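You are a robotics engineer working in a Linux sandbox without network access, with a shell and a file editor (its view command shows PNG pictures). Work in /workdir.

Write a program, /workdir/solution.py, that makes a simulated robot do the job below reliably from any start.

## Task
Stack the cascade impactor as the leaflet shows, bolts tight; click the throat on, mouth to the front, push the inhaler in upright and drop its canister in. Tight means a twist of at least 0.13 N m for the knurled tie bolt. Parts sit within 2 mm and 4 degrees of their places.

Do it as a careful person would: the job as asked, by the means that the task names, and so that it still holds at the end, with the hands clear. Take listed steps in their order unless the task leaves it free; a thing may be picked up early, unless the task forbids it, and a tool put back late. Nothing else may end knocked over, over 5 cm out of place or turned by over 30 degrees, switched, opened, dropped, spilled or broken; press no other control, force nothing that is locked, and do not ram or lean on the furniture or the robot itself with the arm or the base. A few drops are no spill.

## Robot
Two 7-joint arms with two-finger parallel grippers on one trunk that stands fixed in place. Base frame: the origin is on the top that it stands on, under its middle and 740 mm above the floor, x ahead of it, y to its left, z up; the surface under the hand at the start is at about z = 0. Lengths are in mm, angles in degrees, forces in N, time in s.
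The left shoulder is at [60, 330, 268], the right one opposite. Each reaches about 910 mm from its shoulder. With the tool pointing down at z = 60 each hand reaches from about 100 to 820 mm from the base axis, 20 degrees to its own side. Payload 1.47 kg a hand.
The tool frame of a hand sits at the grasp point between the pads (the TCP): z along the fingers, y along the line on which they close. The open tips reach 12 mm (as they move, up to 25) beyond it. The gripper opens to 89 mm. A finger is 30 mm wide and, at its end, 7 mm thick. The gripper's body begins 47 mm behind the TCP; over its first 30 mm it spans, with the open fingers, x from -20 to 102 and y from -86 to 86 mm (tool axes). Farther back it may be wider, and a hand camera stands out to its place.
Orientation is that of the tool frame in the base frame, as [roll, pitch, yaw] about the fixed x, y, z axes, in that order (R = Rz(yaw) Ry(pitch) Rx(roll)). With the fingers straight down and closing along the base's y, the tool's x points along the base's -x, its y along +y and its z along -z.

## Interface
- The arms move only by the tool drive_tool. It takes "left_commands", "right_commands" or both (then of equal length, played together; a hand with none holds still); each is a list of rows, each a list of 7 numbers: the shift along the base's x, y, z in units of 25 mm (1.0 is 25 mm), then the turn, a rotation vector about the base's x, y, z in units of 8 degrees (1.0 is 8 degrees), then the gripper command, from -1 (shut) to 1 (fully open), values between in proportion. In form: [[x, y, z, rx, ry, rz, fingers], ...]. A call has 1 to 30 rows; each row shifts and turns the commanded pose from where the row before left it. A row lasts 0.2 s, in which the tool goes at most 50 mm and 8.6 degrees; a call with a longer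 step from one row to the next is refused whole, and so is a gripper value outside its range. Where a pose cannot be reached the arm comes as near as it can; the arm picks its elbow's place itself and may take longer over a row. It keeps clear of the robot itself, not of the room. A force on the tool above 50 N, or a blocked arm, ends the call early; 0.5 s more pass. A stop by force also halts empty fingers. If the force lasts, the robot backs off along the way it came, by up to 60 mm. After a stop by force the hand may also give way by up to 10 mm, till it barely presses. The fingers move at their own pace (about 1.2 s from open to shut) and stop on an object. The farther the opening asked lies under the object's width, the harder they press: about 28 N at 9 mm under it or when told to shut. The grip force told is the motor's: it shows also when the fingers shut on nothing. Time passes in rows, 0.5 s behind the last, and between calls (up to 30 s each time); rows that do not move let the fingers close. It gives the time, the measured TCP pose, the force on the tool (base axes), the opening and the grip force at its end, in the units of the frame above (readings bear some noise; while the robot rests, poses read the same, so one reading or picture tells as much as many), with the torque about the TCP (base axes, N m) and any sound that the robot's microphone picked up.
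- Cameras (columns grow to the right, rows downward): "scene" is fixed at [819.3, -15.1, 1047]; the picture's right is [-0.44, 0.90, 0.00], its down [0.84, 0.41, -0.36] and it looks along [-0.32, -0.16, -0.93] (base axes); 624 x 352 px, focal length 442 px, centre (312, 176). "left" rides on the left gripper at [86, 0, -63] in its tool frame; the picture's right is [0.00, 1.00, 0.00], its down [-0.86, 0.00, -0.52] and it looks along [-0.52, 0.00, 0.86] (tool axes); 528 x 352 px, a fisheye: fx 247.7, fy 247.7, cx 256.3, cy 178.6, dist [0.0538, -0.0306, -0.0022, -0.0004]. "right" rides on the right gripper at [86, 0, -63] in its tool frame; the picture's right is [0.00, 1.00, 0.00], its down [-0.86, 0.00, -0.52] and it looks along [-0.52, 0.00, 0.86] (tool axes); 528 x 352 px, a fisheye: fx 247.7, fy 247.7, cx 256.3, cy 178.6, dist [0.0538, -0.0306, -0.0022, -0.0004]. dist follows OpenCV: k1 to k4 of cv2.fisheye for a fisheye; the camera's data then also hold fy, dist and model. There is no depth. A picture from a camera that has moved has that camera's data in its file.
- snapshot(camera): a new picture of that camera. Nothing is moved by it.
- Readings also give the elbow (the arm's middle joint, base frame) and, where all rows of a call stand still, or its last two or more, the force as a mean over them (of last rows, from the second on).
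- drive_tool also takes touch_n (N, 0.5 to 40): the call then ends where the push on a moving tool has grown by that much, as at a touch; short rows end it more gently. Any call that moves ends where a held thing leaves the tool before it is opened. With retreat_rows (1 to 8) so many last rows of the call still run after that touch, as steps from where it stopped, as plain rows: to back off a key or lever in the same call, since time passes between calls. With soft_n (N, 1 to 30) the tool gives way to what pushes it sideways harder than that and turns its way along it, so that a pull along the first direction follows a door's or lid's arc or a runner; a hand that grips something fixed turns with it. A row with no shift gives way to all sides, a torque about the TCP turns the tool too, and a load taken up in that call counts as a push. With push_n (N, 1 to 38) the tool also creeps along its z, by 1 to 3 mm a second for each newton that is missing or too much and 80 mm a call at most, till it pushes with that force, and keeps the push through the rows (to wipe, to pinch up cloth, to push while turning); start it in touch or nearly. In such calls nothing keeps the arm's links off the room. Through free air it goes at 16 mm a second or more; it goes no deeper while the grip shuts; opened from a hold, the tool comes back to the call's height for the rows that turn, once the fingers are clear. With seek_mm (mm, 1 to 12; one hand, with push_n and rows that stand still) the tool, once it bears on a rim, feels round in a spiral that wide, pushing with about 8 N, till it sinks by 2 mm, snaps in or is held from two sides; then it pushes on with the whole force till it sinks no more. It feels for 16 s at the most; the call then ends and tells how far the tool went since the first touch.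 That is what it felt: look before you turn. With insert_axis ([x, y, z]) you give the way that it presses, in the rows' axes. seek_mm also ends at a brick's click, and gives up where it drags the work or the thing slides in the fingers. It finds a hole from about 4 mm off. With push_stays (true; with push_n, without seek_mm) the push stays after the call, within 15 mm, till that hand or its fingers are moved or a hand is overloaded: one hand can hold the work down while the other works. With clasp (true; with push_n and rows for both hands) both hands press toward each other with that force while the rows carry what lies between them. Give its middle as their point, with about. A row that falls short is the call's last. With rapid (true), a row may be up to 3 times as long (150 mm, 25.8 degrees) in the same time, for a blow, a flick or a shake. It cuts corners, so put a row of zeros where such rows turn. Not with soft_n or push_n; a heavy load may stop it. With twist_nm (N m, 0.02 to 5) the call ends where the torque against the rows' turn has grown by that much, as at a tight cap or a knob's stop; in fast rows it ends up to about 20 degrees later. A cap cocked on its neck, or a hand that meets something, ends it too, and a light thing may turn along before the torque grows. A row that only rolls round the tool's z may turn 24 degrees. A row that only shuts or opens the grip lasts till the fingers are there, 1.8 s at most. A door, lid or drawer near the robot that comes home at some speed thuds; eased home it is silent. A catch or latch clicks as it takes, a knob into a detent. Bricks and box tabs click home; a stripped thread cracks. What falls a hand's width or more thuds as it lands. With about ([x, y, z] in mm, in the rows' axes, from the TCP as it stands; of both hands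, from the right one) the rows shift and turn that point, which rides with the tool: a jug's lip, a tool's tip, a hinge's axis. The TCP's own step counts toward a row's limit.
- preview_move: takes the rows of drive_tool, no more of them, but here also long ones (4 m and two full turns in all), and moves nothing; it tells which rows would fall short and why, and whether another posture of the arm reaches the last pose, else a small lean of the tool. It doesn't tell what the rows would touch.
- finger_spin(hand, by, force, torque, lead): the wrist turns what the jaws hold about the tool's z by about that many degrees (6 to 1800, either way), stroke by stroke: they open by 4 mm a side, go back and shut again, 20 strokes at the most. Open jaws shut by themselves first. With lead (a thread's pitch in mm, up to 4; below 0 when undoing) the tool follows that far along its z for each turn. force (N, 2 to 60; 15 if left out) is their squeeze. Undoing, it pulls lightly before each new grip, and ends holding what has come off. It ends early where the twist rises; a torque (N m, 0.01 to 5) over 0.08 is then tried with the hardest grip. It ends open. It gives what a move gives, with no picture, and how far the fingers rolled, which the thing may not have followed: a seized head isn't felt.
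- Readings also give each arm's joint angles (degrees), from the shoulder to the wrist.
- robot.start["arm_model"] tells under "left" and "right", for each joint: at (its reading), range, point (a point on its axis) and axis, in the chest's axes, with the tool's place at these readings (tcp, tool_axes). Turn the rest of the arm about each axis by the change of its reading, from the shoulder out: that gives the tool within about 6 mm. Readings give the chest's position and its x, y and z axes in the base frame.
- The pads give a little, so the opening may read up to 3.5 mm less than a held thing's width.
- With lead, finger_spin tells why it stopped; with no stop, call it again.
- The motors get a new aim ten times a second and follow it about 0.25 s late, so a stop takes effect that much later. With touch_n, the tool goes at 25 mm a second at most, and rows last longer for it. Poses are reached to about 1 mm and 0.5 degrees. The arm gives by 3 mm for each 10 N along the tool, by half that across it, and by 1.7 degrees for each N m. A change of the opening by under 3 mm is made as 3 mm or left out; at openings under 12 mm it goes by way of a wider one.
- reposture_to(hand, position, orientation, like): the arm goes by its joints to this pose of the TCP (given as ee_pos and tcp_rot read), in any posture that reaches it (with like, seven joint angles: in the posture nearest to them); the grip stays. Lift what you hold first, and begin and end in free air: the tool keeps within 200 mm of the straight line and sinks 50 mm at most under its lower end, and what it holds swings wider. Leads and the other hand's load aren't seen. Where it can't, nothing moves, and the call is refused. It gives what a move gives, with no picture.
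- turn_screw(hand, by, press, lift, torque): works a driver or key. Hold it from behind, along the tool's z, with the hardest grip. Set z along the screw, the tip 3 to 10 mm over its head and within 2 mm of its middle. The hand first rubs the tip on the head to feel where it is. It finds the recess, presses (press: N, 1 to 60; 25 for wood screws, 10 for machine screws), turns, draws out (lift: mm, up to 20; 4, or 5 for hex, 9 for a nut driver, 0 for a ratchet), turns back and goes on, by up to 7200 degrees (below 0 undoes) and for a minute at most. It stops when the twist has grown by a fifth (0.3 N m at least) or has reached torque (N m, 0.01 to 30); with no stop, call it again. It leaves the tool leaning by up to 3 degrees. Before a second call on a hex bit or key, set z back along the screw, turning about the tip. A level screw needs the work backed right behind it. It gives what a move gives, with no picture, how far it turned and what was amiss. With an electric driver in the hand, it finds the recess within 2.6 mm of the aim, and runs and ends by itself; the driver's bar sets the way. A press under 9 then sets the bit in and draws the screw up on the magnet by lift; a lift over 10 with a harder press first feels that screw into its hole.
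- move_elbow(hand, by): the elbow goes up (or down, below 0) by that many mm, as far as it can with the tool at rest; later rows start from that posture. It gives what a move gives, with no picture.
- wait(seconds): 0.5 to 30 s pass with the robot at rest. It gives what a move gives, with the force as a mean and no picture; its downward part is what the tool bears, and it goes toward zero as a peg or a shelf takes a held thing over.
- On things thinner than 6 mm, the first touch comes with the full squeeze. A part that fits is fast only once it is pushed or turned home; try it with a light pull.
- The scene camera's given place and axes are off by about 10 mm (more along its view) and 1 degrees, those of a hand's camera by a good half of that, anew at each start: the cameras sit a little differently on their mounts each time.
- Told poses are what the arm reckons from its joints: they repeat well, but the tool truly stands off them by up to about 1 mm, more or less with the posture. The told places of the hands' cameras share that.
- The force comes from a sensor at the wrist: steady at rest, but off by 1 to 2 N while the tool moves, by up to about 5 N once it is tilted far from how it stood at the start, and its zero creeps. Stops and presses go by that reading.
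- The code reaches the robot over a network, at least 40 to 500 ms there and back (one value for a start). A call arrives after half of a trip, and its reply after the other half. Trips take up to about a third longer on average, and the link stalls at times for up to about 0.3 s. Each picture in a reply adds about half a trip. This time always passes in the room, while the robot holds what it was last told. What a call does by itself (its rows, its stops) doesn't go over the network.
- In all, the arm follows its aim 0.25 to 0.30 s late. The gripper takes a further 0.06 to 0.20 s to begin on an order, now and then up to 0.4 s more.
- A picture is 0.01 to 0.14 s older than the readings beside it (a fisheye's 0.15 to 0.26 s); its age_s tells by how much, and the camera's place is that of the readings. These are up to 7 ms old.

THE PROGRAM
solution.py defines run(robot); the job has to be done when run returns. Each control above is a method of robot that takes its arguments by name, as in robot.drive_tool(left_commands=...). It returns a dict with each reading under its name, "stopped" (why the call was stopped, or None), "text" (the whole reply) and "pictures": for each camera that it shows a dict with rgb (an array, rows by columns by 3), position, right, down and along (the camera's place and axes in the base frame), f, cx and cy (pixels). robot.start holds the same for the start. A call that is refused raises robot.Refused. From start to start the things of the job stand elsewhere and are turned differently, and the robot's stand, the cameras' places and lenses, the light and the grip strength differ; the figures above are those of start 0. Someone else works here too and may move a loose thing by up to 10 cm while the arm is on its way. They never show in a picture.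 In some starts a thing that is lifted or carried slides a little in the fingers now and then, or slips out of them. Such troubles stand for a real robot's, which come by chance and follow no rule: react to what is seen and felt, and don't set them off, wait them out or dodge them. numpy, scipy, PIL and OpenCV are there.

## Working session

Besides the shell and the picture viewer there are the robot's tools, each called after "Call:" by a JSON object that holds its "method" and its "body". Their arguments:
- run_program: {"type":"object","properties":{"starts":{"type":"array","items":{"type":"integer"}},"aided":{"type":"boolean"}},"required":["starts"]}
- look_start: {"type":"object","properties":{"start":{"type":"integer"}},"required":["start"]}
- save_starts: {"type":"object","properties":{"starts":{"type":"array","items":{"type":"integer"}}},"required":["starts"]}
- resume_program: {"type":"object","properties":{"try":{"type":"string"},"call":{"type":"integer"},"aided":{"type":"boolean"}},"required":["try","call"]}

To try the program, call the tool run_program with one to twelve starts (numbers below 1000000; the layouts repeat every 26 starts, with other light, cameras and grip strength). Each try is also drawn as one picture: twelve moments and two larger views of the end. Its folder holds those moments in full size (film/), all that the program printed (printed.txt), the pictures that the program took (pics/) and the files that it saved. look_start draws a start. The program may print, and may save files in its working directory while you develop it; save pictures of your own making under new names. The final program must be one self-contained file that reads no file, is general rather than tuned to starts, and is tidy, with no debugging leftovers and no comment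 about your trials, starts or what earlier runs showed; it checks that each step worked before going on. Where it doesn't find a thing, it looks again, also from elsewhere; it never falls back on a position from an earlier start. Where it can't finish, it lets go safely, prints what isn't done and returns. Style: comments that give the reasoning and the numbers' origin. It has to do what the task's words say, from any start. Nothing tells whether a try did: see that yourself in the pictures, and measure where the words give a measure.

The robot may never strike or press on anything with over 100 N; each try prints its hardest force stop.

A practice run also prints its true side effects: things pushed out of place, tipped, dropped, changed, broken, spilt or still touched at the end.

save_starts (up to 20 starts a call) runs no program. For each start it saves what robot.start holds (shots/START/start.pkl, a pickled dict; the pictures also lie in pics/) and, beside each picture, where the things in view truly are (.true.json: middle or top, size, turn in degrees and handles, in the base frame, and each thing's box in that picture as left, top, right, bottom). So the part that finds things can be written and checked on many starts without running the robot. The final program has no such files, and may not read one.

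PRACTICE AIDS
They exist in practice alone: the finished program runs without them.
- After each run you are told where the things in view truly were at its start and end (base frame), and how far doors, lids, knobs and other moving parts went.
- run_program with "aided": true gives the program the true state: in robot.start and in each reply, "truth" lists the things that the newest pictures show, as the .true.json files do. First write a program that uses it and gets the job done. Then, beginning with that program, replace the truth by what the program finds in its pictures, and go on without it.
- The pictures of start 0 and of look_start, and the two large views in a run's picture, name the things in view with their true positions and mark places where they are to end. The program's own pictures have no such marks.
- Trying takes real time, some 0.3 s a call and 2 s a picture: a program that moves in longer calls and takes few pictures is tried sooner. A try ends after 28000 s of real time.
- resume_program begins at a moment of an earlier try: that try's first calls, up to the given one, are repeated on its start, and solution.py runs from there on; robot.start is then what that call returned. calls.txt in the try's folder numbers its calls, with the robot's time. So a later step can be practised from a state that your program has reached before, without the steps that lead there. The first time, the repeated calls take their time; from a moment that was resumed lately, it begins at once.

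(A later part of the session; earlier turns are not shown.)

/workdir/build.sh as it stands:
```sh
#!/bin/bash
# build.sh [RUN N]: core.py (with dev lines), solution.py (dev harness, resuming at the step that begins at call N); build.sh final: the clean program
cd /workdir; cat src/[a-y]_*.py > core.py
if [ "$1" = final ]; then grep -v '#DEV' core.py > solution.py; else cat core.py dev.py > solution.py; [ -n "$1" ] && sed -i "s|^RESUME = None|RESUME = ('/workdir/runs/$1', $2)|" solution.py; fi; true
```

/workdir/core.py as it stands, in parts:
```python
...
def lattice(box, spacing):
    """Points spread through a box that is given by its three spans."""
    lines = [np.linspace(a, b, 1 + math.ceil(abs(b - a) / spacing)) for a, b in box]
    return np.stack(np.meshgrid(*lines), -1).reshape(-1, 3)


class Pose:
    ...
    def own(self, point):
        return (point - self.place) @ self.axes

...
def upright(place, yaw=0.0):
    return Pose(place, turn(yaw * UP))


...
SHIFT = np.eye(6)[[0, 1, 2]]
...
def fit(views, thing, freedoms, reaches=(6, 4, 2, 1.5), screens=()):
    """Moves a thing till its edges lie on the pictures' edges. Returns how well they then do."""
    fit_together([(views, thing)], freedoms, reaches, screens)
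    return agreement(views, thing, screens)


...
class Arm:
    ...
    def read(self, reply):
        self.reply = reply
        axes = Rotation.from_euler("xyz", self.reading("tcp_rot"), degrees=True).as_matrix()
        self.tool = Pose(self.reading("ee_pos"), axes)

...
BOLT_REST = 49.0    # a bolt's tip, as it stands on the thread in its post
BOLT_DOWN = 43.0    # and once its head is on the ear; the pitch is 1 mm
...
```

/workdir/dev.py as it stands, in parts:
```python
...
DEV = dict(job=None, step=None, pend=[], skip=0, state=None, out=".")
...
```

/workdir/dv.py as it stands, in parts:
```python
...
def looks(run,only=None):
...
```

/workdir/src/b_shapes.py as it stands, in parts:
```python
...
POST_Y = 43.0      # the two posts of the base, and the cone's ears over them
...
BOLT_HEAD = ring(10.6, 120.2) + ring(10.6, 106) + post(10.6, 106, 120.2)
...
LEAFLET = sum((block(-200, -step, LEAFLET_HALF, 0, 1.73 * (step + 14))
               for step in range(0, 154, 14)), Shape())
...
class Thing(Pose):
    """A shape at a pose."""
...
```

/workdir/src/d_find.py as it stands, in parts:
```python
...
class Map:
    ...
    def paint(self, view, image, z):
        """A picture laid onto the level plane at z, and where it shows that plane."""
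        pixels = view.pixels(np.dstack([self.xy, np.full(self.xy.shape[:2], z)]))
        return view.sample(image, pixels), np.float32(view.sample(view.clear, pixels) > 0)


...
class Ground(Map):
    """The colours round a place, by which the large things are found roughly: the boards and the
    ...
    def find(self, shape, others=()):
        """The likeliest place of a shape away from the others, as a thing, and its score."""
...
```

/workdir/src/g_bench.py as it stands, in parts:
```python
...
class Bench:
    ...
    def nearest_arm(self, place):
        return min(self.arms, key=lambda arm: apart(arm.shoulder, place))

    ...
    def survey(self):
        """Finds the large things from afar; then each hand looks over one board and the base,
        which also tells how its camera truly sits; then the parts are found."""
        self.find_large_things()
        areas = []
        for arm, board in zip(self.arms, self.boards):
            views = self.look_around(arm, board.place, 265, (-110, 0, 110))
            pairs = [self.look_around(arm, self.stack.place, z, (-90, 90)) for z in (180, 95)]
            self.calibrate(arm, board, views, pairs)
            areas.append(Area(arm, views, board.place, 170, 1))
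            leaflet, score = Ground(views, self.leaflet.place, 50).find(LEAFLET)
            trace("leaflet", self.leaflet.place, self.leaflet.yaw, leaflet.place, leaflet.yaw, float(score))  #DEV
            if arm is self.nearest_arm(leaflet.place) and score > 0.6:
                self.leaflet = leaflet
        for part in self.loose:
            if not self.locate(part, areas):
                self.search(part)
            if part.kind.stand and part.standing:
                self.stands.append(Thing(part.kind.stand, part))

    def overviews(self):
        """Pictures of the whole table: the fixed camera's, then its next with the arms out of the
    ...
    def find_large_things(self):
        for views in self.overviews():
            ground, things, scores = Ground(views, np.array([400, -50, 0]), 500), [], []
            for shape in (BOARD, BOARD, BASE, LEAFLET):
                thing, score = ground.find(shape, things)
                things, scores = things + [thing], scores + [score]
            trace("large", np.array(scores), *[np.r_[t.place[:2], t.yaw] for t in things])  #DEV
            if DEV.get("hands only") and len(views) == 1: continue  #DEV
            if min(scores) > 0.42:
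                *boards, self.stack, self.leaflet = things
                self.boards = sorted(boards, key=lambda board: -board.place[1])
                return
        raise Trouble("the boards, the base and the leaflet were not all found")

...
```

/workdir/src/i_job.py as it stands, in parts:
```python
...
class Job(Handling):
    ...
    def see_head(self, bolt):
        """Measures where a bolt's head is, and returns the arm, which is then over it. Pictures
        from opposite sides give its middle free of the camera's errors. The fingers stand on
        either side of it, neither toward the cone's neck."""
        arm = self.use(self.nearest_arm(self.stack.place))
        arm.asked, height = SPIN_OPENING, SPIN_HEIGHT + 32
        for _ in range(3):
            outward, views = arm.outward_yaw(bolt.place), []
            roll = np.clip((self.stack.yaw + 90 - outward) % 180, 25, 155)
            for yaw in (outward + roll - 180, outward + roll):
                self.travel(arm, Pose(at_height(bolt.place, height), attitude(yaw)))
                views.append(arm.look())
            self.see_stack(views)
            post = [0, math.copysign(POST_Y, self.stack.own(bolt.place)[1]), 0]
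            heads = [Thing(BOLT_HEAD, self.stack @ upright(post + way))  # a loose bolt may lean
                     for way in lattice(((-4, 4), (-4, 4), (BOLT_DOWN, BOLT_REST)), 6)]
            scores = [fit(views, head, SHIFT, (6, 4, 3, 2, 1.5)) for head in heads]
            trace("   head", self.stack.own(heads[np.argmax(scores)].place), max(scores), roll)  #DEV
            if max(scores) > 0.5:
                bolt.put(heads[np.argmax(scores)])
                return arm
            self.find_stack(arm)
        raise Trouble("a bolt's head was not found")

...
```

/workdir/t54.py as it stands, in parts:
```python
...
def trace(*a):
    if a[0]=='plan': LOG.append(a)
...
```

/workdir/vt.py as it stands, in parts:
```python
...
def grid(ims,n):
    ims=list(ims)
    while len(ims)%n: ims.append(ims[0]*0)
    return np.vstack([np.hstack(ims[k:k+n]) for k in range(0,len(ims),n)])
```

View /workdir/v/a.png

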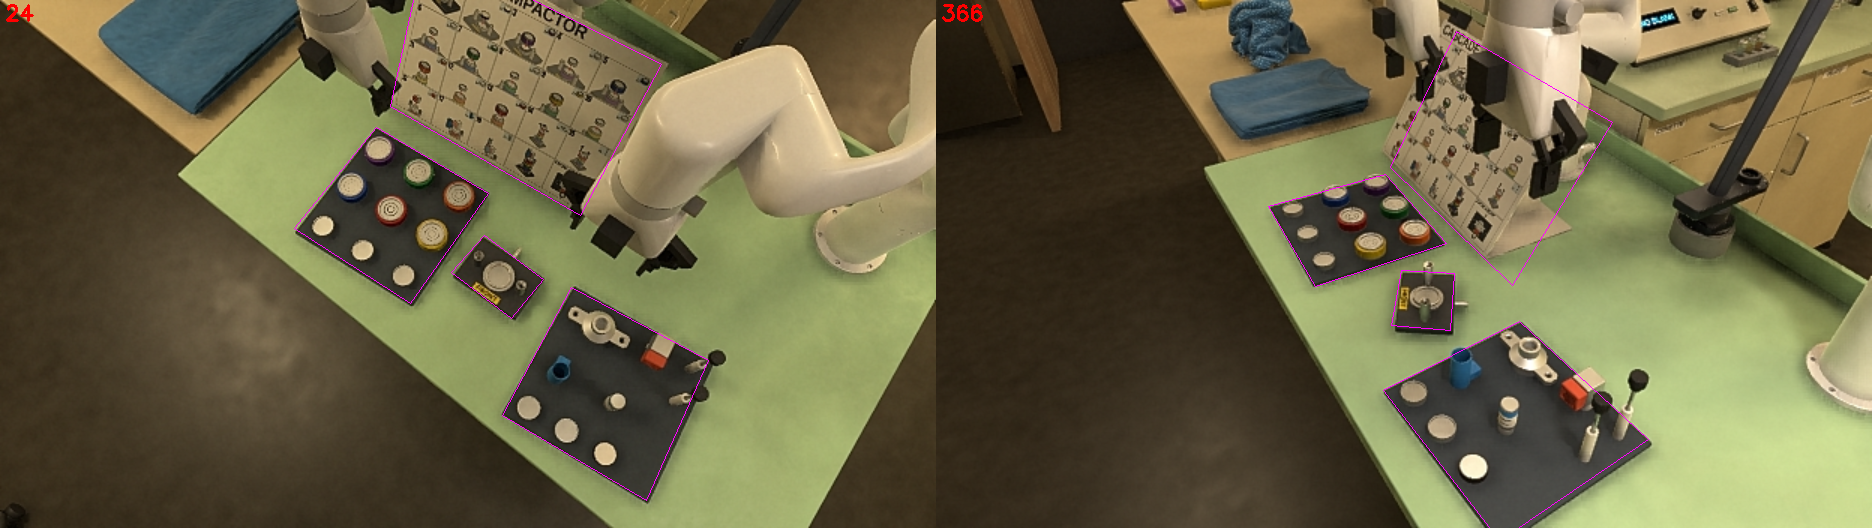

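```bash
cd /workdir; python3 - <<'E'
p='src/g_bench.py'; s=open(p).read()
s=s.replace("Ground(views, self.leaflet.place, 50).find(LEAFLET)","Ground(views, self.leaflet.place, 120).find(LEAFLET)")
s=s.replace("            if arm is self.nearest_arm(leaflet.place) and score > 0.6:\n","            if score > 0.65:\n")
open(p,'w').write(s)
E
./build.sh; for s in 216 217 218 220 221 223; do echo == $s; cat runs/046_start$s/printed.txt | tr '\n' ' '; echo; grep -A200 "STEP push the inhaler" runs/046_start$s/trace.txt | grep -E "STEP|pinched|seated|settled|search|stop " | cut -c1-130; done; grep -n "STOP\|UNTIL\|until" dev.py | head
```

```text
== 216
The bolts bear 0.18 and 0.25 N m. The impactor is assembled. calls 781 real 2393 cpu 54 
[667 1122] STEP push the inhaler in
[682 1150]    settled [ 0.08 -0.17  0.5 ] tool [18.15  0.03 -2.18] [ 0.02 -0.1   0.1 ] [1.6 0.9 0.8]
[685 1153]    seated [ 0.25  0.24 -0.6 ]
[685 1153] STEP drop the canister in
[696 1176] search stack
[712 1204]    seated [ 1.33 -1.35  0.07]
[712 1204] STEP set the inhaler home and straight
[723 1226]    pinched 79.60 11.40 [1.  2.4 2.1]
[731 1245]    seated [ 2.71  0.75 -0.6 ]
[737 1251]    seated [ 2.96  1.04 -0.6 ]
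[743 1257]    seated [ 2.63  0.95 -0.6 ]
[749 1263]    seated [ 2.39  0.74 -0.6 ]
[754 1268]    seated [ 2.37  0.9  -0.6 ]
[760 1273]    seated [ 2.41  0.76 -0.6 ]
[771 1294]    pinched 79.60 11.30 [-0.1  2.5  2. ]
[779 1311]    seated [ 2.51 -0.08 -0.6 ]
[780 1313] STEP take the hands away
== 217
The bolts bear 0.28 and 0.21 N m. The impactor is assembled. calls 787 real 2526 cpu 54 
[683 1294] STEP push the inhaler in
[700 1328]    settled [ 6.88 -0.63  0.37] tool [10.64  0.08 -2.14] [0. 0. 0.] [1.2 0.4 0.7]
[701 1333]    settled [-0.13  0.19  0.46] tool [ 7.02  0.81 -0.85] [ 0.  -0.1  0.1] [ 3.5 -0.1  0.3]
[704 1336]    seated [ 0.38  0.23 -0.6 ]
[704 1336] STEP drop the canister in
[724 1377]    seated [ 1.28 -1.04  0.07]
[724 1377] STEP set the inhaler home and straight
[732 1399]    pinched 79.60 10.90 [ 3.1  2.5 -0.9]
[740 1420]    seated [ 2.29 -0.61 -0.6 ]
[744 1424]    seated [ 1.55 -0.43 -0.6 ]
[754 1448]    pinched 79.60 11.40 [0.3 0.4 2.5]
[762 1466]    seated [ 2.58 -0.55 -0.6 ]
[768 1473]    seated [ 2.31 -0.49 -0.6 ]
[777 1494]    pinched 79.60 10.80 [ 0.5 -1.4  2.9]
[785 1513]    seated [ 2.45 -0.1  -0.6 ]
[786 1516] STEP take the hands away
== 218
The bolts bear 0.20 and 0.21 N m. The impactor is assembled. calls 897 real 3175 cpu 50 
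[841 1398] STEP push the inhaler in
[858 1433]    settled [ 0.33 -0.14  0.38] tool [17.78  0.47 -0.17] [ 0.02  0.1  -0.1 ] [ 1.8 -0.1 -0.1]
[861 1436]    seated [ 0.54  0.27 -0.6 ]
[861 1436] STEP drop the canister in
[880 1472]    seated [0.91 0.   0.05]
[880 1472] STEP set the inhaler home and straight
[889 1491]    pinched 79.60 10.70 [-0.3 -0.9  2.4]
[895 1502]    seated [ 1.3  -0.33 -0.6 ]
[896 1504] STEP take the hands away
== 220
The blue stage is set down, to be taken anew. The cup has slipped out of the fingers. The bolts bear 0.24 and 0.18 N m. The impactor is assembled. calls 904 real 2682 cpu 72 
[846 1394] STEP push the inhaler in
[864 1426]    settled [-0.22 -0.14  0.57] tool [18.13  0.19 -2.67] [-0.06 -0.13  0.09] [ 2.8 -0.3  0.4]
[867 1429]    seated [ 0.27 -0.21 -0.6 ]
[867 1429] STEP drop the canister in
[887 1462]    seated [ 1.05 -1.07  0.06]
[887 1462] STEP set the inhaler home and straight
[894 1482]    pinched 79.60 10.80 [ 0.6 -0.1  2.8]
[902 1500]    seated [ 1.59 -0.34 -0.6 ]
[903 1503] STEP take the hands away
== 221
The yellow stage has slipped out of the fingers. The cup has slipped out of the fingers. The cone has slipped out of the fingers. The cone is set down, to be taken anew. The bolts bear 0.20 and 0.26 N m. The impactor is assembled. calls 911 real 3377 cpu 216 
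[831 1682] STEP push the inhaler in
[848 1718]    settled [12.02 -0.43  0.42] tool [ 6.03 -0.35 -0.42] [-0.05 -0.08  0.  ] [ 3.1 -1.2  1.1]
[849 1723]    settled [ 6.7  -0.3   0.93] tool [ 5.27  0.13 -0.53] [ 0.05  0.08 -0.  ] [ 0.8 -0.4  0.4]
[850 1728]    settled [-0.18 -0.22  0.93] tool [ 6.88  0.06 -0.02] [-0.  -0.  -0.1] [ 3.  -1.   0.5]
[853 1731]    seated [ 0.33 -0.34 -0.6 ]
[853 1731] STEP drop the canister in
[871 1770]    stop stopped in row 26 (left hand): touch None 22.60
[874 1773]    seated [1.92 0.48 0.1 ]
[874 1773] STEP set the inhaler home and straight
[885 1796]    pinched 79.50 11.10 [1.1 2.2 2.3]
[891 1808]    seated [ 1.76 -1.5  -0.6 ]
[895 1813]    seated [ 0.62 -0.38 -0.6 ]
[903 1830]    pinched 79.50 11.00 [-2.2 -0.2  1.6]
[909 1843]    seated [ 0.83 -0.11 -0.6 ]
[910 1846] STEP take the hands away
== 223
The bolts bear 0.21 and 0.20 N m. The impactor is assembled. calls 854 real 2904 cpu 75 
[759 1473] STEP push the inhaler in
[780 1518]    settled [-0.07  0.25  0.53] tool [17.73 -0.35  1.  ] [-0.21  0.08 -0.08] [ 3.7  0.7 -0.7]
[783 1522]    seated [ 0.71  0.76 -0.6 ]
[783 1522] STEP drop the canister in
[797 1553] search stack
[811 1584]    seated [ 0.4  -1.09  0.02]
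[811 1584] STEP set the inhaler home and straight
[821 1608]    pinched 79.60 11.40 [-2.1 -1.3  3.2]
[829 1628]    seated [ 1.23  2.05 -0.6 ]
[835 1635]    seated [ 4.13 -0.38 -0.6 ]
[844 1656]    pinched 79.60 11.20 [-1.9 -0.9  1.8]
[852 1674]    seated [ 3.36  0.07 -0.6 ]
[853 1677] STEP take the hands away
```

```bash
cd /workdir; cat dev.py | cut -c1-200
```

```text
# ---- development harness (not part of the final program) ----
import pickle as _pickle, os as _os, time as _time, glob as _glob, traceback as _tb
np.set_printoptions(precision=2, suppress=True, linewidth=170)


def trace(*a):
    line = " ".join(("%.2f" % x if isinstance(x, float) else str(x)) for x in a)
    line = "[%d %.0f] " % (REC.n, REC.last["clock"]) + line
    if REC.robot is None:
        print(line)
    else:
        with open("trace.txt", "a") as f:
            f.write(line + "\n")


def _pack(reply):
    r = dict(reply)
    r["pictures"] = {c: {**p, "rgb": cv2.imencode(".png", p["rgb"])[1]} for c, p in (reply.get("pictures") or {}).items()}
    return r


def _unpack(reply):
    r = dict(reply)
    r["pictures"] = {c: {**p, "rgb": cv2.imdecode(p["rgb"], cv2.IMREAD_COLOR)} for c, p in reply["pictures"].items()}
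    return r


def load_log(path):
    out = []
    with open(path, "rb") as f:
        while True:
            try:
                out.append(_pickle.load(f))
            except (EOFError, _pickle.UnpicklingError):
                return out


def _append(path, item):
    with open(path, "ab") as f:
        _pickle.dump(item, f)


class EndOfLog(BaseException):
    pass


class Recorder:
    """Logs all calls. With a robot, `played` is only copied; without one it is played from call `n` on."""

    def __init__(self, robot, played=None, path="log.pkl", n=0):
        self.robot, self.played, self.n, self.path = robot, played or [], n, path
        self.Refused = robot.Refused if robot else ValueError
        self.start = _unpack(self.played[0][2]) if played else robot.start
        self.last = self.start
        for entry in self.played[:n + 1]:
            self.last = {**self.last, **entry[2]}
            if path:
                _append(path, entry)
        if not played:
            _append(path, ("start", {}, _pack(self.start)))

    def __getattr__(self, name):
        def call(**args):
            self.n += 1
            if self.robot is None:
                if self.n >= len(self.played):
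                    raise EndOfLog()
                was, old, reply = self.played[self.n]
                if was != name or [k for k in old if "commands" in k] != [k for k in args if "commands" in k]:
                    print("REPLAY DIFFERS at", self.n, was, list(old), name, list(args))
                    raise EndOfLog()
                reply = _unpack(reply)
            else:
                try:
                    reply = getattr(self.robot, name)(**args)
                except self.Refused as e:
                    trace("REFUSED", name, str(e)[:300])
                    _append(self.path, (name, args, _pack({**self.last, "pictures": {}, "stopped": "refused"})))
                    raise
                _append(self.path, (name, args, _pack(reply)))
            self.last = {**self.last, **reply}
            return reply
        return call


def _P(p):
    return p.place.copy(), p.axes.copy()


def _parts(J):
    return [*J.stages, J.cone, J.throat, J.inhaler, *J.bolts, J.canister, J.filter, *J.cups]


def get_state(J):
    parts = _parts(J)
    return dict(parts=[(_P(p), p.found, p.finder and p.finder.side, p in J.loose, p.standing) for p in parts],
                fittings=[parts.index(p) for p in J.fittings], boards=[_P(b) for b in J.boards],
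                stack=J.stack and _P(J.stack), leaflet=J.leaflet and _P(J.leaflet), stands=[(s.shape is SLEEVE, _P(s)) for s in J.stands],
                arms=[({k: v for k, v in a.reply.items() if k not in ("pictures", "truth", "arm_model")}, _P(a.tool), a.asked, a.mount.copy(), a.grey) for a in J.arms])


def stack_shape(stages_done):
    shape = BASE
    for k in range(stages_done):
        shape += (STAGE + (CUP if k else FILTER)).body.moved(z=FIRST_LEVEL + k * STAGE_RISE)
    return shape


def set_state(J, st):
    parts = _parts(J)
    for p, (pose, found, finder, loose, *standing) in zip(parts, st["parts"]):
        p.put(Pose(*pose)); p.found = found; p.finder = finder and J.arms[finder == "right"]; p.standing = all(standing)
        if not loose:
            J.loose.remove(p)
    J.fittings = [parts[i] for i in st["fittings"]]
    J.boards = [Thing(BOARD, Pose(*b)) for b in st["boards"]]
    done = sum(p not in J.loose for p in J.stages)
    J.stack = Thing(stack_shape(done), Pose(*st["stack"]))
    if sum(p not in J.loose for p in J.cups + [J.filter]) > done:
        J.stack.shape += CUP.body.moved(z=FIRST_LEVEL + done * STAGE_RISE)
    J.leaflet = st.get("leaflet") and Thing(LEAFLET, Pose(*st["leaflet"]))
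    J.stands = [Thing(SLEEVE if sleeve else SOCKET, Pose(*pose)) for sleeve, pose in st.get("stands", [])]
    for a, (reply, tool, asked, mount, grey) in zip(J.arms, st["arms"]):
        a.reply, a.tool, a.asked, a.grey = reply, Pose(*tool), asked, grey
        a.mount[:] = mount


_run, _steps, _look, _drive = run, Job.steps, Arm.look, Arm.drive
RESUME = None
DEV = dict(job=None, step=None, pend=[], skip=0, state=None, out=".")


def _flush():
    J = DEV["job"]
    for d, arm in DEV["pend"]:
        parts = _parts(J)
        d.update(parts=[(p.kind.name, _P(p), p in J.loose) for p in parts], held=parts.index(arm.held) if arm.held else None,
                 stack=J.stack and _P(J.stack), mount=arm.mount.copy(), state=d.pop("state"))
        if DEV["out"]:
            _append(DEV["out"] + "/looks.pkl", d)
    DEV["pend"].clear()


def _dev_steps(self):
    DEV["job"] = self
    if DEV["state"]:
        set_state(self, DEV["state"])
    for index, (name, step) in enumerate(_steps(self)):
        if index >= DEV["skip"]:
            _flush()
            DEV["step"] = name
            if DEV["out"] and not DEV.get("over"):
                _append(DEV["out"] + "/states.pkl", (REC.n, index, name, get_state(self)))
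            yield name, step


def _dev_look(self):
    _flush()
    view = _look(self)
    DEV["pend"].append((dict(n=REC.n, side=self.side, tool=_P(self.tool), opening=self.opening, step=DEV["step"], state=get_state(DEV["job"])), self))
    return view


def _dev_drive(self, *a, **k):
    _flush()
    return _drive(self, *a, **k)


Job.steps, Arm.look, Arm.drive = _dev_steps, _dev_look, _dev_drive


def resume_from(folder, n):
    _, DEV["skip"], _, DEV["state"] = [s for s in load_log(folder + "/states.pkl") if s[0] == n][0]


def run(robot):
    global REC
    t = _time.time()
    if RESUME:
        resume_from(*RESUME)
        REC = Recorder(robot, load_log(RESUME[0] + "/log.pkl")[:RESUME[1] + 1], n=RESUME[1])
    else:
        REC = Recorder(robot)
    try:
        _run(REC)
    finally:
        _flush()
        print("calls", REC.n, "real", round(_time.time() - t), "cpu", round(_time.process_time()))
```

```bash
cd /workdir; sed -i 's/        if index >= DEV\["skip"\]:/        if DEV.get("until", 99) > index >= DEV["skip"]:/' dev.py; ./build.sh; echo 'DEV["hands only"] = True; DEV["until"] = 1' >> solution.py; tail -2 solution.py
```

```text
        print("calls", REC.n, "real", round(_time.time() - t), "cpu", round(_time.process_time()))
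DEV["hands only"] = True; DEV["until"] = 1
```

Call:
{"method": "run_program", "body": {"starts": [344,210,349,366]}}

```text
start 344: the program ran to its end; ended at 52 s after 20 calls; force stops 0; side effects: none; picture: runs/051_start344/film.png
truly, at the start (base frame, mm): impactor base middle [361.0, -99.0, 26.0], turned 138.0 degrees; black filter cassette middle [242.0, 154.0, 14.0], turned 135.0 degrees; purple impactor stage middle [550.0, -414.0, 19.0], turned 132.0 degrees; collection cup middle [290.0, 106.0, 14.0], turned 135.0 degrees; blue impactor stage middle [615.0, -356.0, 19.0], turned 132.0 degrees; collection cup middle [338.0, 58.0, 14.0], turned 135.0 degrees; green impactor stage middle [492.0, -350.0, 19.0], turned 132.0 degrees; collection cup middle [564.0, -171.0, 14.0], turned 132.0 degrees; yellow impactor stage middle [499.0, -228.0, 19.0], turned 132.0 degrees; collection cup middle [621.0, -234.0, 14.0], turned 132.0 degrees; orange impactor stage middle [435.0, -287.0, 19.0], turned 132.0 degrees; collection cup middle [678.0, -297.0, 14.0], turned 132.0 degrees; red impactor stage middle [557.0, -292.0, 19.0], turned 132.0 degrees; inlet cone middle [190.0, -39.0, 26.0], turned 135.0 degrees; test inhaler middle [274.0, 13.0, 36.0], turned 135.0 degrees; test canister middle [209.0, 84.0, 36.0], turned 135.0 degrees
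truly, at the end (base frame, mm): impactor base middle [361.0, -99.0, 26.0], turned 138.0 degrees; black filter cassette middle [242.0, 154.0, 14.0], turned 135.0 degrees; purple impactor stage middle [550.0, -414.0, 19.0], turned 132.0 degrees; collection cup middle [290.0, 106.0, 14.0], turned 135.0 degrees; blue impactor stage middle [615.0, -356.0, 19.0], turned 132.0 degrees; collection cup middle [338.0, 58.0, 14.0], turned 135.0 degrees; green impactor stage middle [492.0, -350.0, 19.0], turned 132.0 degrees; collection cup middle [564.0, -171.0, 14.0], turned 132.0 degrees; yellow impactor stage middle [499.0, -228.0, 19.0], turned 132.0 degrees; collection cup middle [621.0, -234.0, 14.0], turned 132.0 degrees; orange impactor stage middle [435.0, -287.0, 19.0], turned 132.0 degrees; collection cup middle [678.0, -297.0, 14.0], turned 132.0 degrees; red impactor stage middle [557.0, -292.0, 19.0], turned 132.0 degrees; inlet cone middle [190.0, -39.0, 26.0], turned 135.0 degrees; test inhaler middle [274.0, 13.0, 36.0], turned 135.0 degrees; test canister middle [209.0, 84.0, 36.0], turned 135.0 degrees
Stopped: the boards, the base and the leaflet were not all found.
Not done: find the parts
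calls 20 real 79 cpu 12

start 210: the program ran to its end; ended at 139 s after 55 calls; force stops 0; side effects: none; picture: runs/051_start210/film.png
truly, at the start (base frame, mm): impactor base middle [504.0, -92.0, 26.0], turned 56.0 degrees; black filter cassette middle [616.0, 189.0, 14.0], turned 93.0 degrees; purple impactor stage middle [433.0, -428.0, 19.0], turned 87.0 degrees; collection cup middle [620.0, 121.0, 14.0], turned 93.0 degrees; blue impactor stage middle [520.0, -433.0, 19.0], turned 87.0 degrees; collection cup middle [623.0, 53.0, 14.0], turned 93.0 degrees; green impactor stage middle [438.0, -342.0, 19.0], turned 87.0 degrees; collection cup middle [617.0, -267.0, 14.0], turned 87.0 degrees; yellow impactor stage middle [530.0, -261.0, 19.0], turned 87.0 degrees; collection cup middle [612.0, -352.0, 14.0], turned 87.0 degrees; orange impactor stage middle [443.0, -256.0, 19.0], turned 87.0 degrees; collection cup middle [607.0, -437.0, 14.0], turned 87.0 degrees; red impactor stage middle [525.0, -347.0, 19.0], turned 87.0 degrees; inlet cone middle [449.0, 80.0, 26.0], turned 93.0 degrees; test inhaler middle [546.0, 62.0, 36.0], turned 93.0 degrees; test canister middle [545.0, 159.0, 36.0], turned 93.0 degrees
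truly, at the end (base frame, mm): impactor base middle [504.0, -92.0, 26.0], turned 56.0 degrees; black filter cassette middle [616.0, 189.0, 14.0], turned 93.0 degrees; purple impactor stage middle [433.0, -428.0, 19.0], turned 87.0 degrees; collection cup middle [620.0, 121.0, 14.0], turned 93.0 degrees; blue impactor stage middle [520.0, -433.0, 19.0], turned 87.0 degrees; collection cup middle [623.0, 53.0, 14.0], turned 93.0 degrees; green impactor stage middle [438.0, -342.0, 19.0], turned 87.0 degrees; collection cup middle [617.0, -267.0, 14.0], turned 87.0 degrees; yellow impactor stage middle [530.0, -261.0, 19.0], turned 87.0 degrees; collection cup middle [612.0, -352.0, 14.0], turned 87.0 degrees; orange impactor stage middle [443.0, -256.0, 19.0], turned 87.0 degrees; collection cup middle [607.0, -437.0, 14.0], turned 87.0 degrees; red impactor stage middle [525.0, -347.0, 19.0], turned 87.0 degrees; inlet cone middle [449.0, 80.0, 26.0], turned 93.0 degrees; test inhaler middle [546.0, 62.0, 36.0], turned 93.0 degrees; test canister middle [545.0, 159.0, 36.0], turned 93.0 degrees
The impactor is assembled.
calls 55 real 205 cpu 37

start 349: the program ran to its end; ended at 143 s after 52 calls; force stops 0; side effects: none; picture: runs/051_start349/film.png
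truly, at the start (base frame, mm): impactor base middle [380.0, -105.0, 26.0], turned 149.0 degrees; black filter cassette middle [244.0, 155.0, 14.0], turned 134.0 degrees; purple impactor stage middle [552.0, -425.0, 19.0], turned 139.0 degrees; collection cup middle [292.0, 106.0, 14.0], turned 134.0 degrees; blue impactor stage middle [609.0, -360.0, 19.0], turned 139.0 degrees; collection cup middle [339.0, 57.0, 14.0], turned 134.0 degrees; green impactor stage middle [487.0, -368.0, 19.0], turned 139.0 degrees; collection cup middle [538.0, -181.0, 14.0], turned 139.0 degrees; yellow impactor stage middle [479.0, -246.0, 19.0], turned 139.0 degrees; collection cup middle [601.0, -237.0, 14.0], turned 139.0 degrees; orange impactor stage middle [422.0, -312.0, 19.0], turned 139.0 degrees; collection cup middle [665.0, -293.0, 14.0], turned 139.0 degrees; red impactor stage middle [544.0, -303.0, 19.0], turned 139.0 degrees; inlet cone middle [189.0, -37.0, 26.0], turned 134.0 degrees; test inhaler middle [275.0, 13.0, 36.0], turned 134.0 degrees; test canister middle [210.0, 86.0, 36.0], turned 134.0 degrees
truly, at the end (base frame, mm): impactor base middle [380.0, -105.0, 26.0], turned 149.0 degrees; black filter cassette middle [244.0, 155.0, 14.0], turned 134.0 degrees; purple impactor stage middle [552.0, -425.0, 19.0], turned 139.0 degrees; collection cup middle [292.0, 106.0, 14.0], turned 134.0 degrees; blue impactor stage middle [609.0, -360.0, 19.0], turned 139.0 degrees; collection cup middle [339.0, 57.0, 14.0], turned 134.0 degrees; green impactor stage middle [487.0, -368.0, 19.0], turned 139.0 degrees; collection cup middle [538.0, -181.0, 14.0], turned 139.0 degrees; yellow impactor stage middle [479.0, -246.0, 19.0], turned 139.0 degrees;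 collection cup middle [601.0, -237.0, 14.0], turned 139.0 degrees; orange impactor stage middle [422.0, -312.0, 19.0], turned 139.0 degrees; collection cup middle [665.0, -293.0, 14.0], turned 139.0 degrees; red impactor stage middle [544.0, -303.0, 19.0], turned 139.0 degrees; inlet cone middle [189.0, -37.0, 26.0], turned 134.0 degrees; test inhaler middle [275.0, 13.0, 36.0], turned 134.0 degrees; test canister middle [210.0, 86.0, 36.0], turned 134.0 degrees
The impactor is assembled.
calls 52 real 218 cpu 40

start 366: the program ran to its end; ended at 53 s after 21 calls; force stops 0; side effects: none; picture: runs/051_start366/film.png
truly, at the start (base frame, mm): impactor base middle [504.0, -92.0, 26.0], turned 56.0 degrees; black filter cassette middle [616.0, 189.0, 14.0], turned 93.0 degrees; purple impactor stage middle [433.0, -428.0, 19.0], turned 87.0 degrees; collection cup middle [620.0, 121.0, 14.0], turned 93.0 degrees; blue impactor stage middle [520.0, -433.0, 19.0], turned 87.0 degrees; collection cup middle [623.0, 53.0, 14.0], turned 93.0 degrees; green impactor stage middle [438.0, -342.0, 19.0], turned 87.0 degrees; collection cup middle [617.0, -267.0, 14.0], turned 87.0 degrees; yellow impactor stage middle [530.0, -261.0, 19.0], turned 87.0 degrees; collection cup middle [612.0, -352.0, 14.0], turned 87.0 degrees; orange impactor stage middle [443.0, -256.0, 19.0], turned 87.0 degrees; collection cup middle [607.0, -437.0, 14.0], turned 87.0 degrees; red impactor stage middle [525.0, -347.0, 19.0], turned 87.0 degrees; inlet cone middle [449.0, 80.0, 26.0], turned 93.0 degrees; test inhaler middle [546.0, 62.0, 36.0], turned 93.0 degrees; test canister middle [545.0, 159.0, 36.0], turned 93.0 degrees
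truly, at the end (base frame, mm): impactor base middle [504.0, -92.0, 26.0], turned 56.0 degrees; black filter cassette middle [616.0, 189.0, 14.0], turned 93.0 degrees; purple impactor stage middle [433.0, -428.0, 19.0], turned 87.0 degrees; collection cup middle [620.0, 121.0, 14.0], turned 93.0 degrees; blue impactor stage middle [520.0, -433.0, 19.0], turned 87.0 degrees; collection cup middle [623.0, 53.0, 14.0], turned 93.0 degrees; green impactor stage middle [438.0, -342.0, 19.0], turned 87.0 degrees; collection cup middle [617.0, -267.0, 14.0], turned 87.0 degrees; yellow impactor stage middle [530.0, -261.0, 19.0], turned 87.0 degrees; collection cup middle [612.0, -352.0, 14.0], turned 87.0 degrees; orange impactor stage middle [443.0, -256.0, 19.0], turned 87.0 degrees; collection cup middle [607.0, -437.0, 14.0], turned 87.0 degrees; red impactor stage middle [525.0, -347.0, 19.0], turned 87.0 degrees; inlet cone middle [449.0, 80.0, 26.0], turned 93.0 degrees; test inhaler middle [546.0, 62.0, 36.0], turned 93.0 degrees; test canister middle [545.0, 159.0, 36.0], turned 93.0 degrees
Stopped: the boards, the base and the leaflet were not all found.
Not done: find the parts
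calls 21 real 75 cpu 11
```

```bash
cd /workdir; for s in 344 210 349 366; do echo == $s; grep -E "large|leaflet|calibr|search" runs/051_start$s/trace.txt | cut -c1-200; done; python3 - <<'E'
exec(open('dv.py').read())
ims=[]
for s in (344,366):
    L=looks(f'051_start{s}'); vs=list(L.values())[:6]
    g=Ground(vs,np.array([400,-50,0]),500)
    rgb=sum(g.paint(v,v.rgb,8)[0]*g.paint(v,v.rgb,8)[1][...,None] for v in vs)/np.maximum(1,sum(g.paint(v,v.rgb,8)[1] for v in vs))[...,None]
    ims+=[np.uint8(rgb[...,::-1])]+[cv2.cvtColor(np.uint8(127+127*m),cv2.COLOR_GRAY2BGR) for m in (g.pale,g.yellow,g.paper)]
cv2.imwrite('v/a.png',vt.grid(ims,4))
E
```

```text
== 344
[0 0] large [0.6  0.46 0.32 1.14] [ 548. -286.   42.] [204.  62.  45.] [ 172. -490. -174.] [ 388. -410.   51.]
[3 11] large [0.72 0.64 1.02 1.16] [ 552. -290.   42.] [204.  62.  45.] [368. -86.  48.] [ 388. -410.   51.]
[16 43] large [0.38 0.36 0.62 0.69] [216.  62.  45.] [ 560. -294.  -48.] [372. -90.  48.] [ 392. -418.   51.]
    self.find_large_things()
  File "solution.py", line 1279, in find_large_things
    raise Trouble("the boards, the base and the leaflet were not all found")
<run_path>.Trouble: the boards, the base and the leaflet were not all found
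== 210
[0 0] large [0.62 0.61 0.72 1.06] [ 528. -354.   -3.] [532. 130.   3.] [ 516. -102.  -30.] [ 360. -382.   -6.]
[3 9] large [0.61 0.61 0.69 1.04] [ 528. -354.   -3.] [532. 130.   3.] [ 516. -102.  -30.] [ 360. -382.   -6.]
[17 44] large [0.58 0.52 0.68 0.73] [524. 146.   3.] [ 516. -346.   -3.] [ 508. -102.  -36.] [ 348. -374.   -3.]
[37 90] calibrated left [ 0.38 -2.    2.37  0.11  0.29 -0.81] [0.81 0.81 0.81 0.81 0.81 0.81 0.81] [512.62 -98.81   0.  ] -33.99
[37 90] leaflet [ 348. -374.    0.] -3.00 [ 356. -354.    0.] -3.00 0.89
[55 138] calibrated right [-3.5  -4.58 -6.74 -0.01  0.54 -0.  ] [0.76 0.76 0.76 0.75 0.75 0.76 0.76] [512.59 -98.11   0.  ] -34.53
[55 138] leaflet [ 356. -354.    0.] -3.00 [ 356. -362.    0.] -3.00 0.94
== 349
[0 0] large [0.73 0.46 0.92 1.2 ] [ 544. -310.  -42.] [216.  50.  45.] [ 392. -102.   60.] [ 420. -438.   36.]
[3 10] large [0.75 0.72 0.92 1.24] [216.  50.  45.] [ 544. -310.  -42.] [ 392. -102.   60.] [ 416. -438.   36.]
[18 48] large [0.64 0.56 0.8  0.85] [ 540. -302.  -42.] [204.  62.  45.] [384. -94.  60.] [ 412. -434.   36.]
[36 95] calibrated left [ 2.47 -2.49  2.92 -0.27 -0.1  -0.15] [0.82 0.82 0.83 0.82 0.83 0.83 0.82] [385.61 -94.76   0.  ] 59.12
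[36 95] leaflet [ 412. -434.    0.] 36.00 [ 404. -422.    0.] 36.00 0.75
[52 142] calibrated right [ 1.21 -1.2   2.41 -0.35  0.26  0.02] [0.83 0.83 0.83 0.83 0.83 0.83 0.83] [385.43 -95.34   0.  ] 59.19
[52 142] leaflet [ 404. -422.    0.] 36.00 [ 412. -434.    0.] 36.00 0.98
== 366
[0 0] large [0.71 0.56 0.92 0.87] [ 520. -330.   -3.] [524. 154.   3.] [512. -90. -36.] [ 360. -270.    0.]
[3 11] large [0.69 0.57 0.85 0.78] [ 520. -330.   -3.] [524. 154.   0.] [512. -90. -36.] [ 360. -270.    0.]
[17 44] large [0.53 0.38 0.67 0.66] [ 520. -342.    0.] [524. 142.   0.] [512. -98. -36.] [ 352. -370.   -3.]
    self.find_large_things()
  File "solution.py", line 1279, in find_large_things
    raise Trouble("the boards, the base and the leaflet were not all found")
<run_path>.Trouble: the boards, the base and the leaflet were not all found
```

View /workdir/v/a.png

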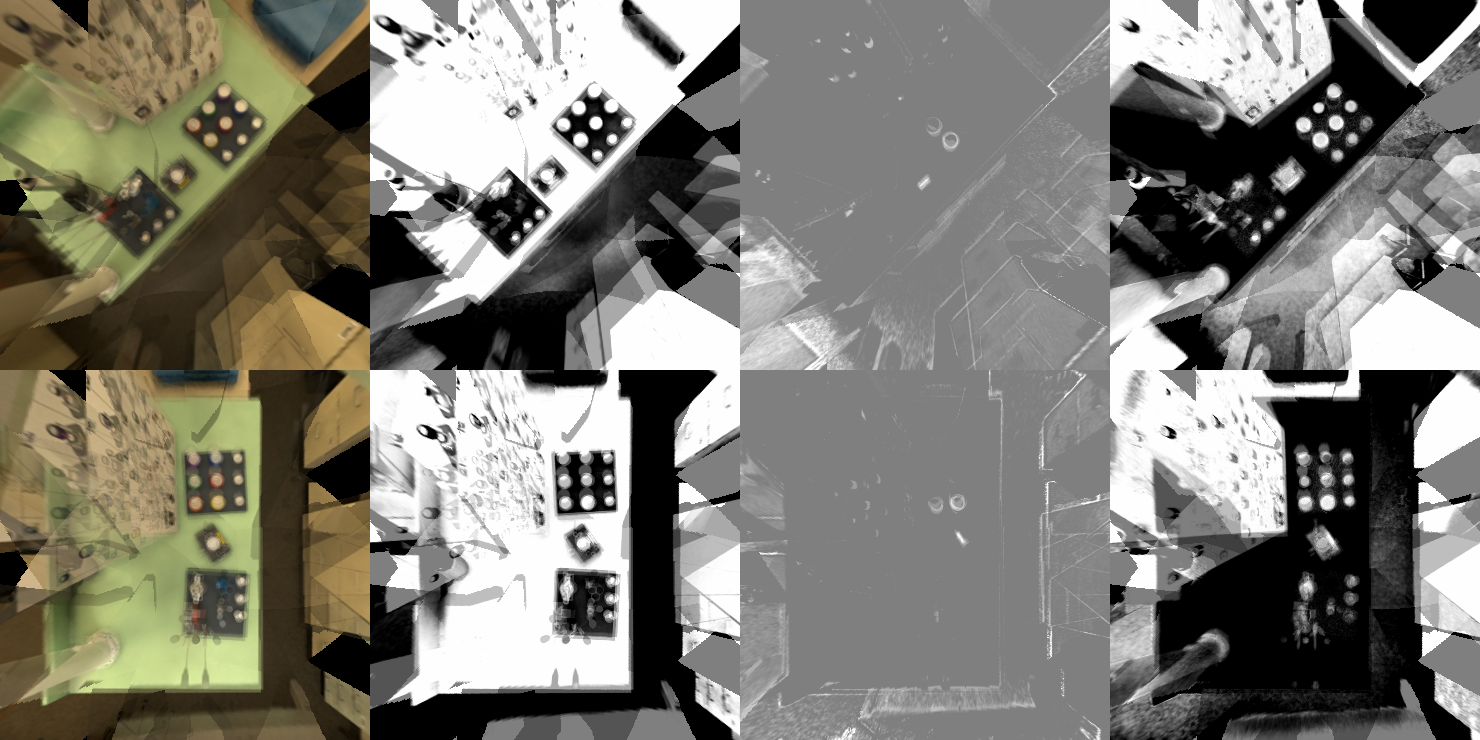

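```bash
cd /workdir; python3 - <<'E'
p='src/g_bench.py'; s=open(p).read()
s=s.replace("""        for views in self.overviews():
""","""        # The hands' pictures overlap poorly while their cameras' mounts are not yet corrected.
        for views, least in zip(self.overviews(), (0.42, 0.42, 0.25)):
""").replace("if min(scores) > 0.42:","if min(scores) > least:")
s=s.replace("""            if DEV.get("hands only") and len(views) == 1: continue  #DEV
""","")
open(p,'w').write(s)
E
./build.sh; cat > t62.py <<'E'
exec(open('dv.py').read())
import glob,re
for run in ('046_start222','046_start216','046_start218','046_start223'):
    T=open(f'runs/{run}/trace.txt').read(); H=re.findall(r'\[(\d+) \d+\]    head \[(.*?)\] (\S+)',T)
    L=looks(run); ns=sorted(L)
    for n,pl,sc in H[:6]:
        i=ns.index(int(n)); views=[L[ns[i-1]],L[ns[i]]]; stack=views[1].stack; old=np.array(pl.split(),float)
        t=time.time(); post=[0,math.copysign(POST_Y,old[1]),0]
        heads=[Thing(BOLT_HEAD, stack @ upright(post + way)) for way in lattice(((-4, 4), (-4, 4), (BOLT_DOWN, BOLT_REST)), 6)]
        scores=[fit(views, head, SHIFT, (6, 4, 3, 2, 1.5)) for head in heads]
        print(run,n,'old',old,sc,'new',stack.own(heads[np.argmax(scores)].place),round(max(scores),2),np.sort(scores)[::-3].round(2),'%.1fs'%(time.time()-t))
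E
python3 t62.py
```

```text
046_start222 483 old [ 5.65 41.32 44.61] 0.33 new [-0.01 42.33 48.81] 0.92 [0.92 0.89 0.88 0.76 0.65 0.49] 0.2s
046_start222 493 old [ 5.86 43.35 40.61] 0.37 new [-0.01 42.09 48.96] 0.83 [0.83 0.83 0.82 0.65 0.55 0.51] 0.2s
046_start222 503 old [ 5.66 41.78 44.38] 0.36 new [-0.15 42.72 48.88] 0.87 [0.87 0.86 0.85 0.63 0.55 0.38] 0.2s
046_start216 362 old [-0.17 44.18 48.88] 0.77 new [-0.11 43.92 48.9 ] 0.86 [0.86 0.85 0.65 0.49 0.38 0.35] 0.2s
046_start216 396 old [-0.09 44.   43.03] 0.85 new [-0.08 43.93 43.03] 0.87 [0.87 0.87 0.68 0.56 0.41 0.32] 0.2s
046_start216 402 old [ -0.57 -43.78  48.75] 0.81 new [ -0.44 -43.8   48.8 ] 0.83 [0.83 0.79 0.79 0.64 0.51 0.42] 0.3s
046_start216 434 old [ -0.34 -43.47  42.9 ] 0.85 new [ -0.28 -43.32  42.94] 0.88 [0.88 0.88 0.69 0.62 0.51 0.29] 0.3s
046_start216 438 old [-0.03 44.11 42.96] 0.86 new [-0.04 44.02 43.01] 0.86 [0.86 0.85 0.63 0.59 0.42 0.32] 0.3s
046_start216 483 old [ -0.09 -43.75  43.07] 0.86 new [ -0.22 -43.84  43.16] 0.86 [0.86 0.85 0.83 0.65 0.54 0.35] 0.2s
046_start218 363 old [-0.22 44.31 49.14] 0.82 new [-0.27 44.29 49.18] 0.86 [0.86 0.83 0.81 0.76 0.64 0.55] 0.2s
046_start218 397 old [-0.27 44.12 43.48] 0.91 new [-0.25 44.08 43.58] 0.95 [0.95 0.95 0.94 0.94 0.6  0.53] 0.2s
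046_start218 403 old [ -0.52 -43.09  49.06] 0.85 new [ -0.46 -42.97  48.99] 0.88 [0.88 0.88 0.88 0.64 0.59 0.49] 0.2s
046_start218 437 old [ -0.62 -42.76  43.81] 0.91 new [ -0.6  -42.82  43.79] 0.95 [0.95 0.94 0.94 0.65 0.49 0.37] 0.2s
046_start218 441 old [-0.12 44.17 43.43] 0.88 new [-0.07 44.15 43.37] 0.94 [0.94 0.92 0.91 0.6  0.55 0.54] 0.2s
046_start218 490 old [ -0.57 -42.46  43.52] 0.91 new [ -0.43 -42.51  43.79] 0.96 [0.96 0.96 0.96 0.65 0.58 0.44] 0.2s
046_start223 386 old [ 0.24 43.61 48.53] 0.86 new [ 0.19 43.52 48.58] 0.85 [0.85 0.85 0.85 0.85 0.64 0.62] 0.2s
046_start223 419 old [ 0.08 43.52 43.04] 0.87 new [ 0.13 43.43 42.85] 0.9 [0.9  0.9  0.88 0.87 0.63 0.54] 0.2s
046_start223 425 old [ -0.02 -43.51  48.85] 0.82 new [  0.16 -43.66  48.8 ] 0.83 [0.83 0.81 0.79 0.79 0.62 0.6 ] 0.2s
046_start223 459 old [  0.13 -43.64  43.6 ] 0.86 new [  0.24 -43.6   43.39] 0.9 [0.9  0.88 0.87 0.87 0.58 0.54] 0.2s
046_start223 463 old [ 0.14 43.57 42.76] 0.85 new [ 0.22 43.72 43.01] 0.91 [0.91 0.88 0.88 0.87 0.62 0.53] 0.2s
046_start223 515 old [  0.03 -43.55  43.25] 0.85 new [  0.1  -43.76  43.38] 0.9 [0.9  0.88 0.88 0.88 0.65 0.6 ] 0.2s
```

```bash
cd /workdir; sed -i 's/            if max(scores) > 0.5:/            if max(scores) > 0.65:/' src/i_job.py; ./build.sh; grep -n "max(scores) > 0.65" solution.py; rm -rf /tmp/src_052; cp -r src /tmp/src_052
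```

```text
1829:            if max(scores) > 0.65:
```

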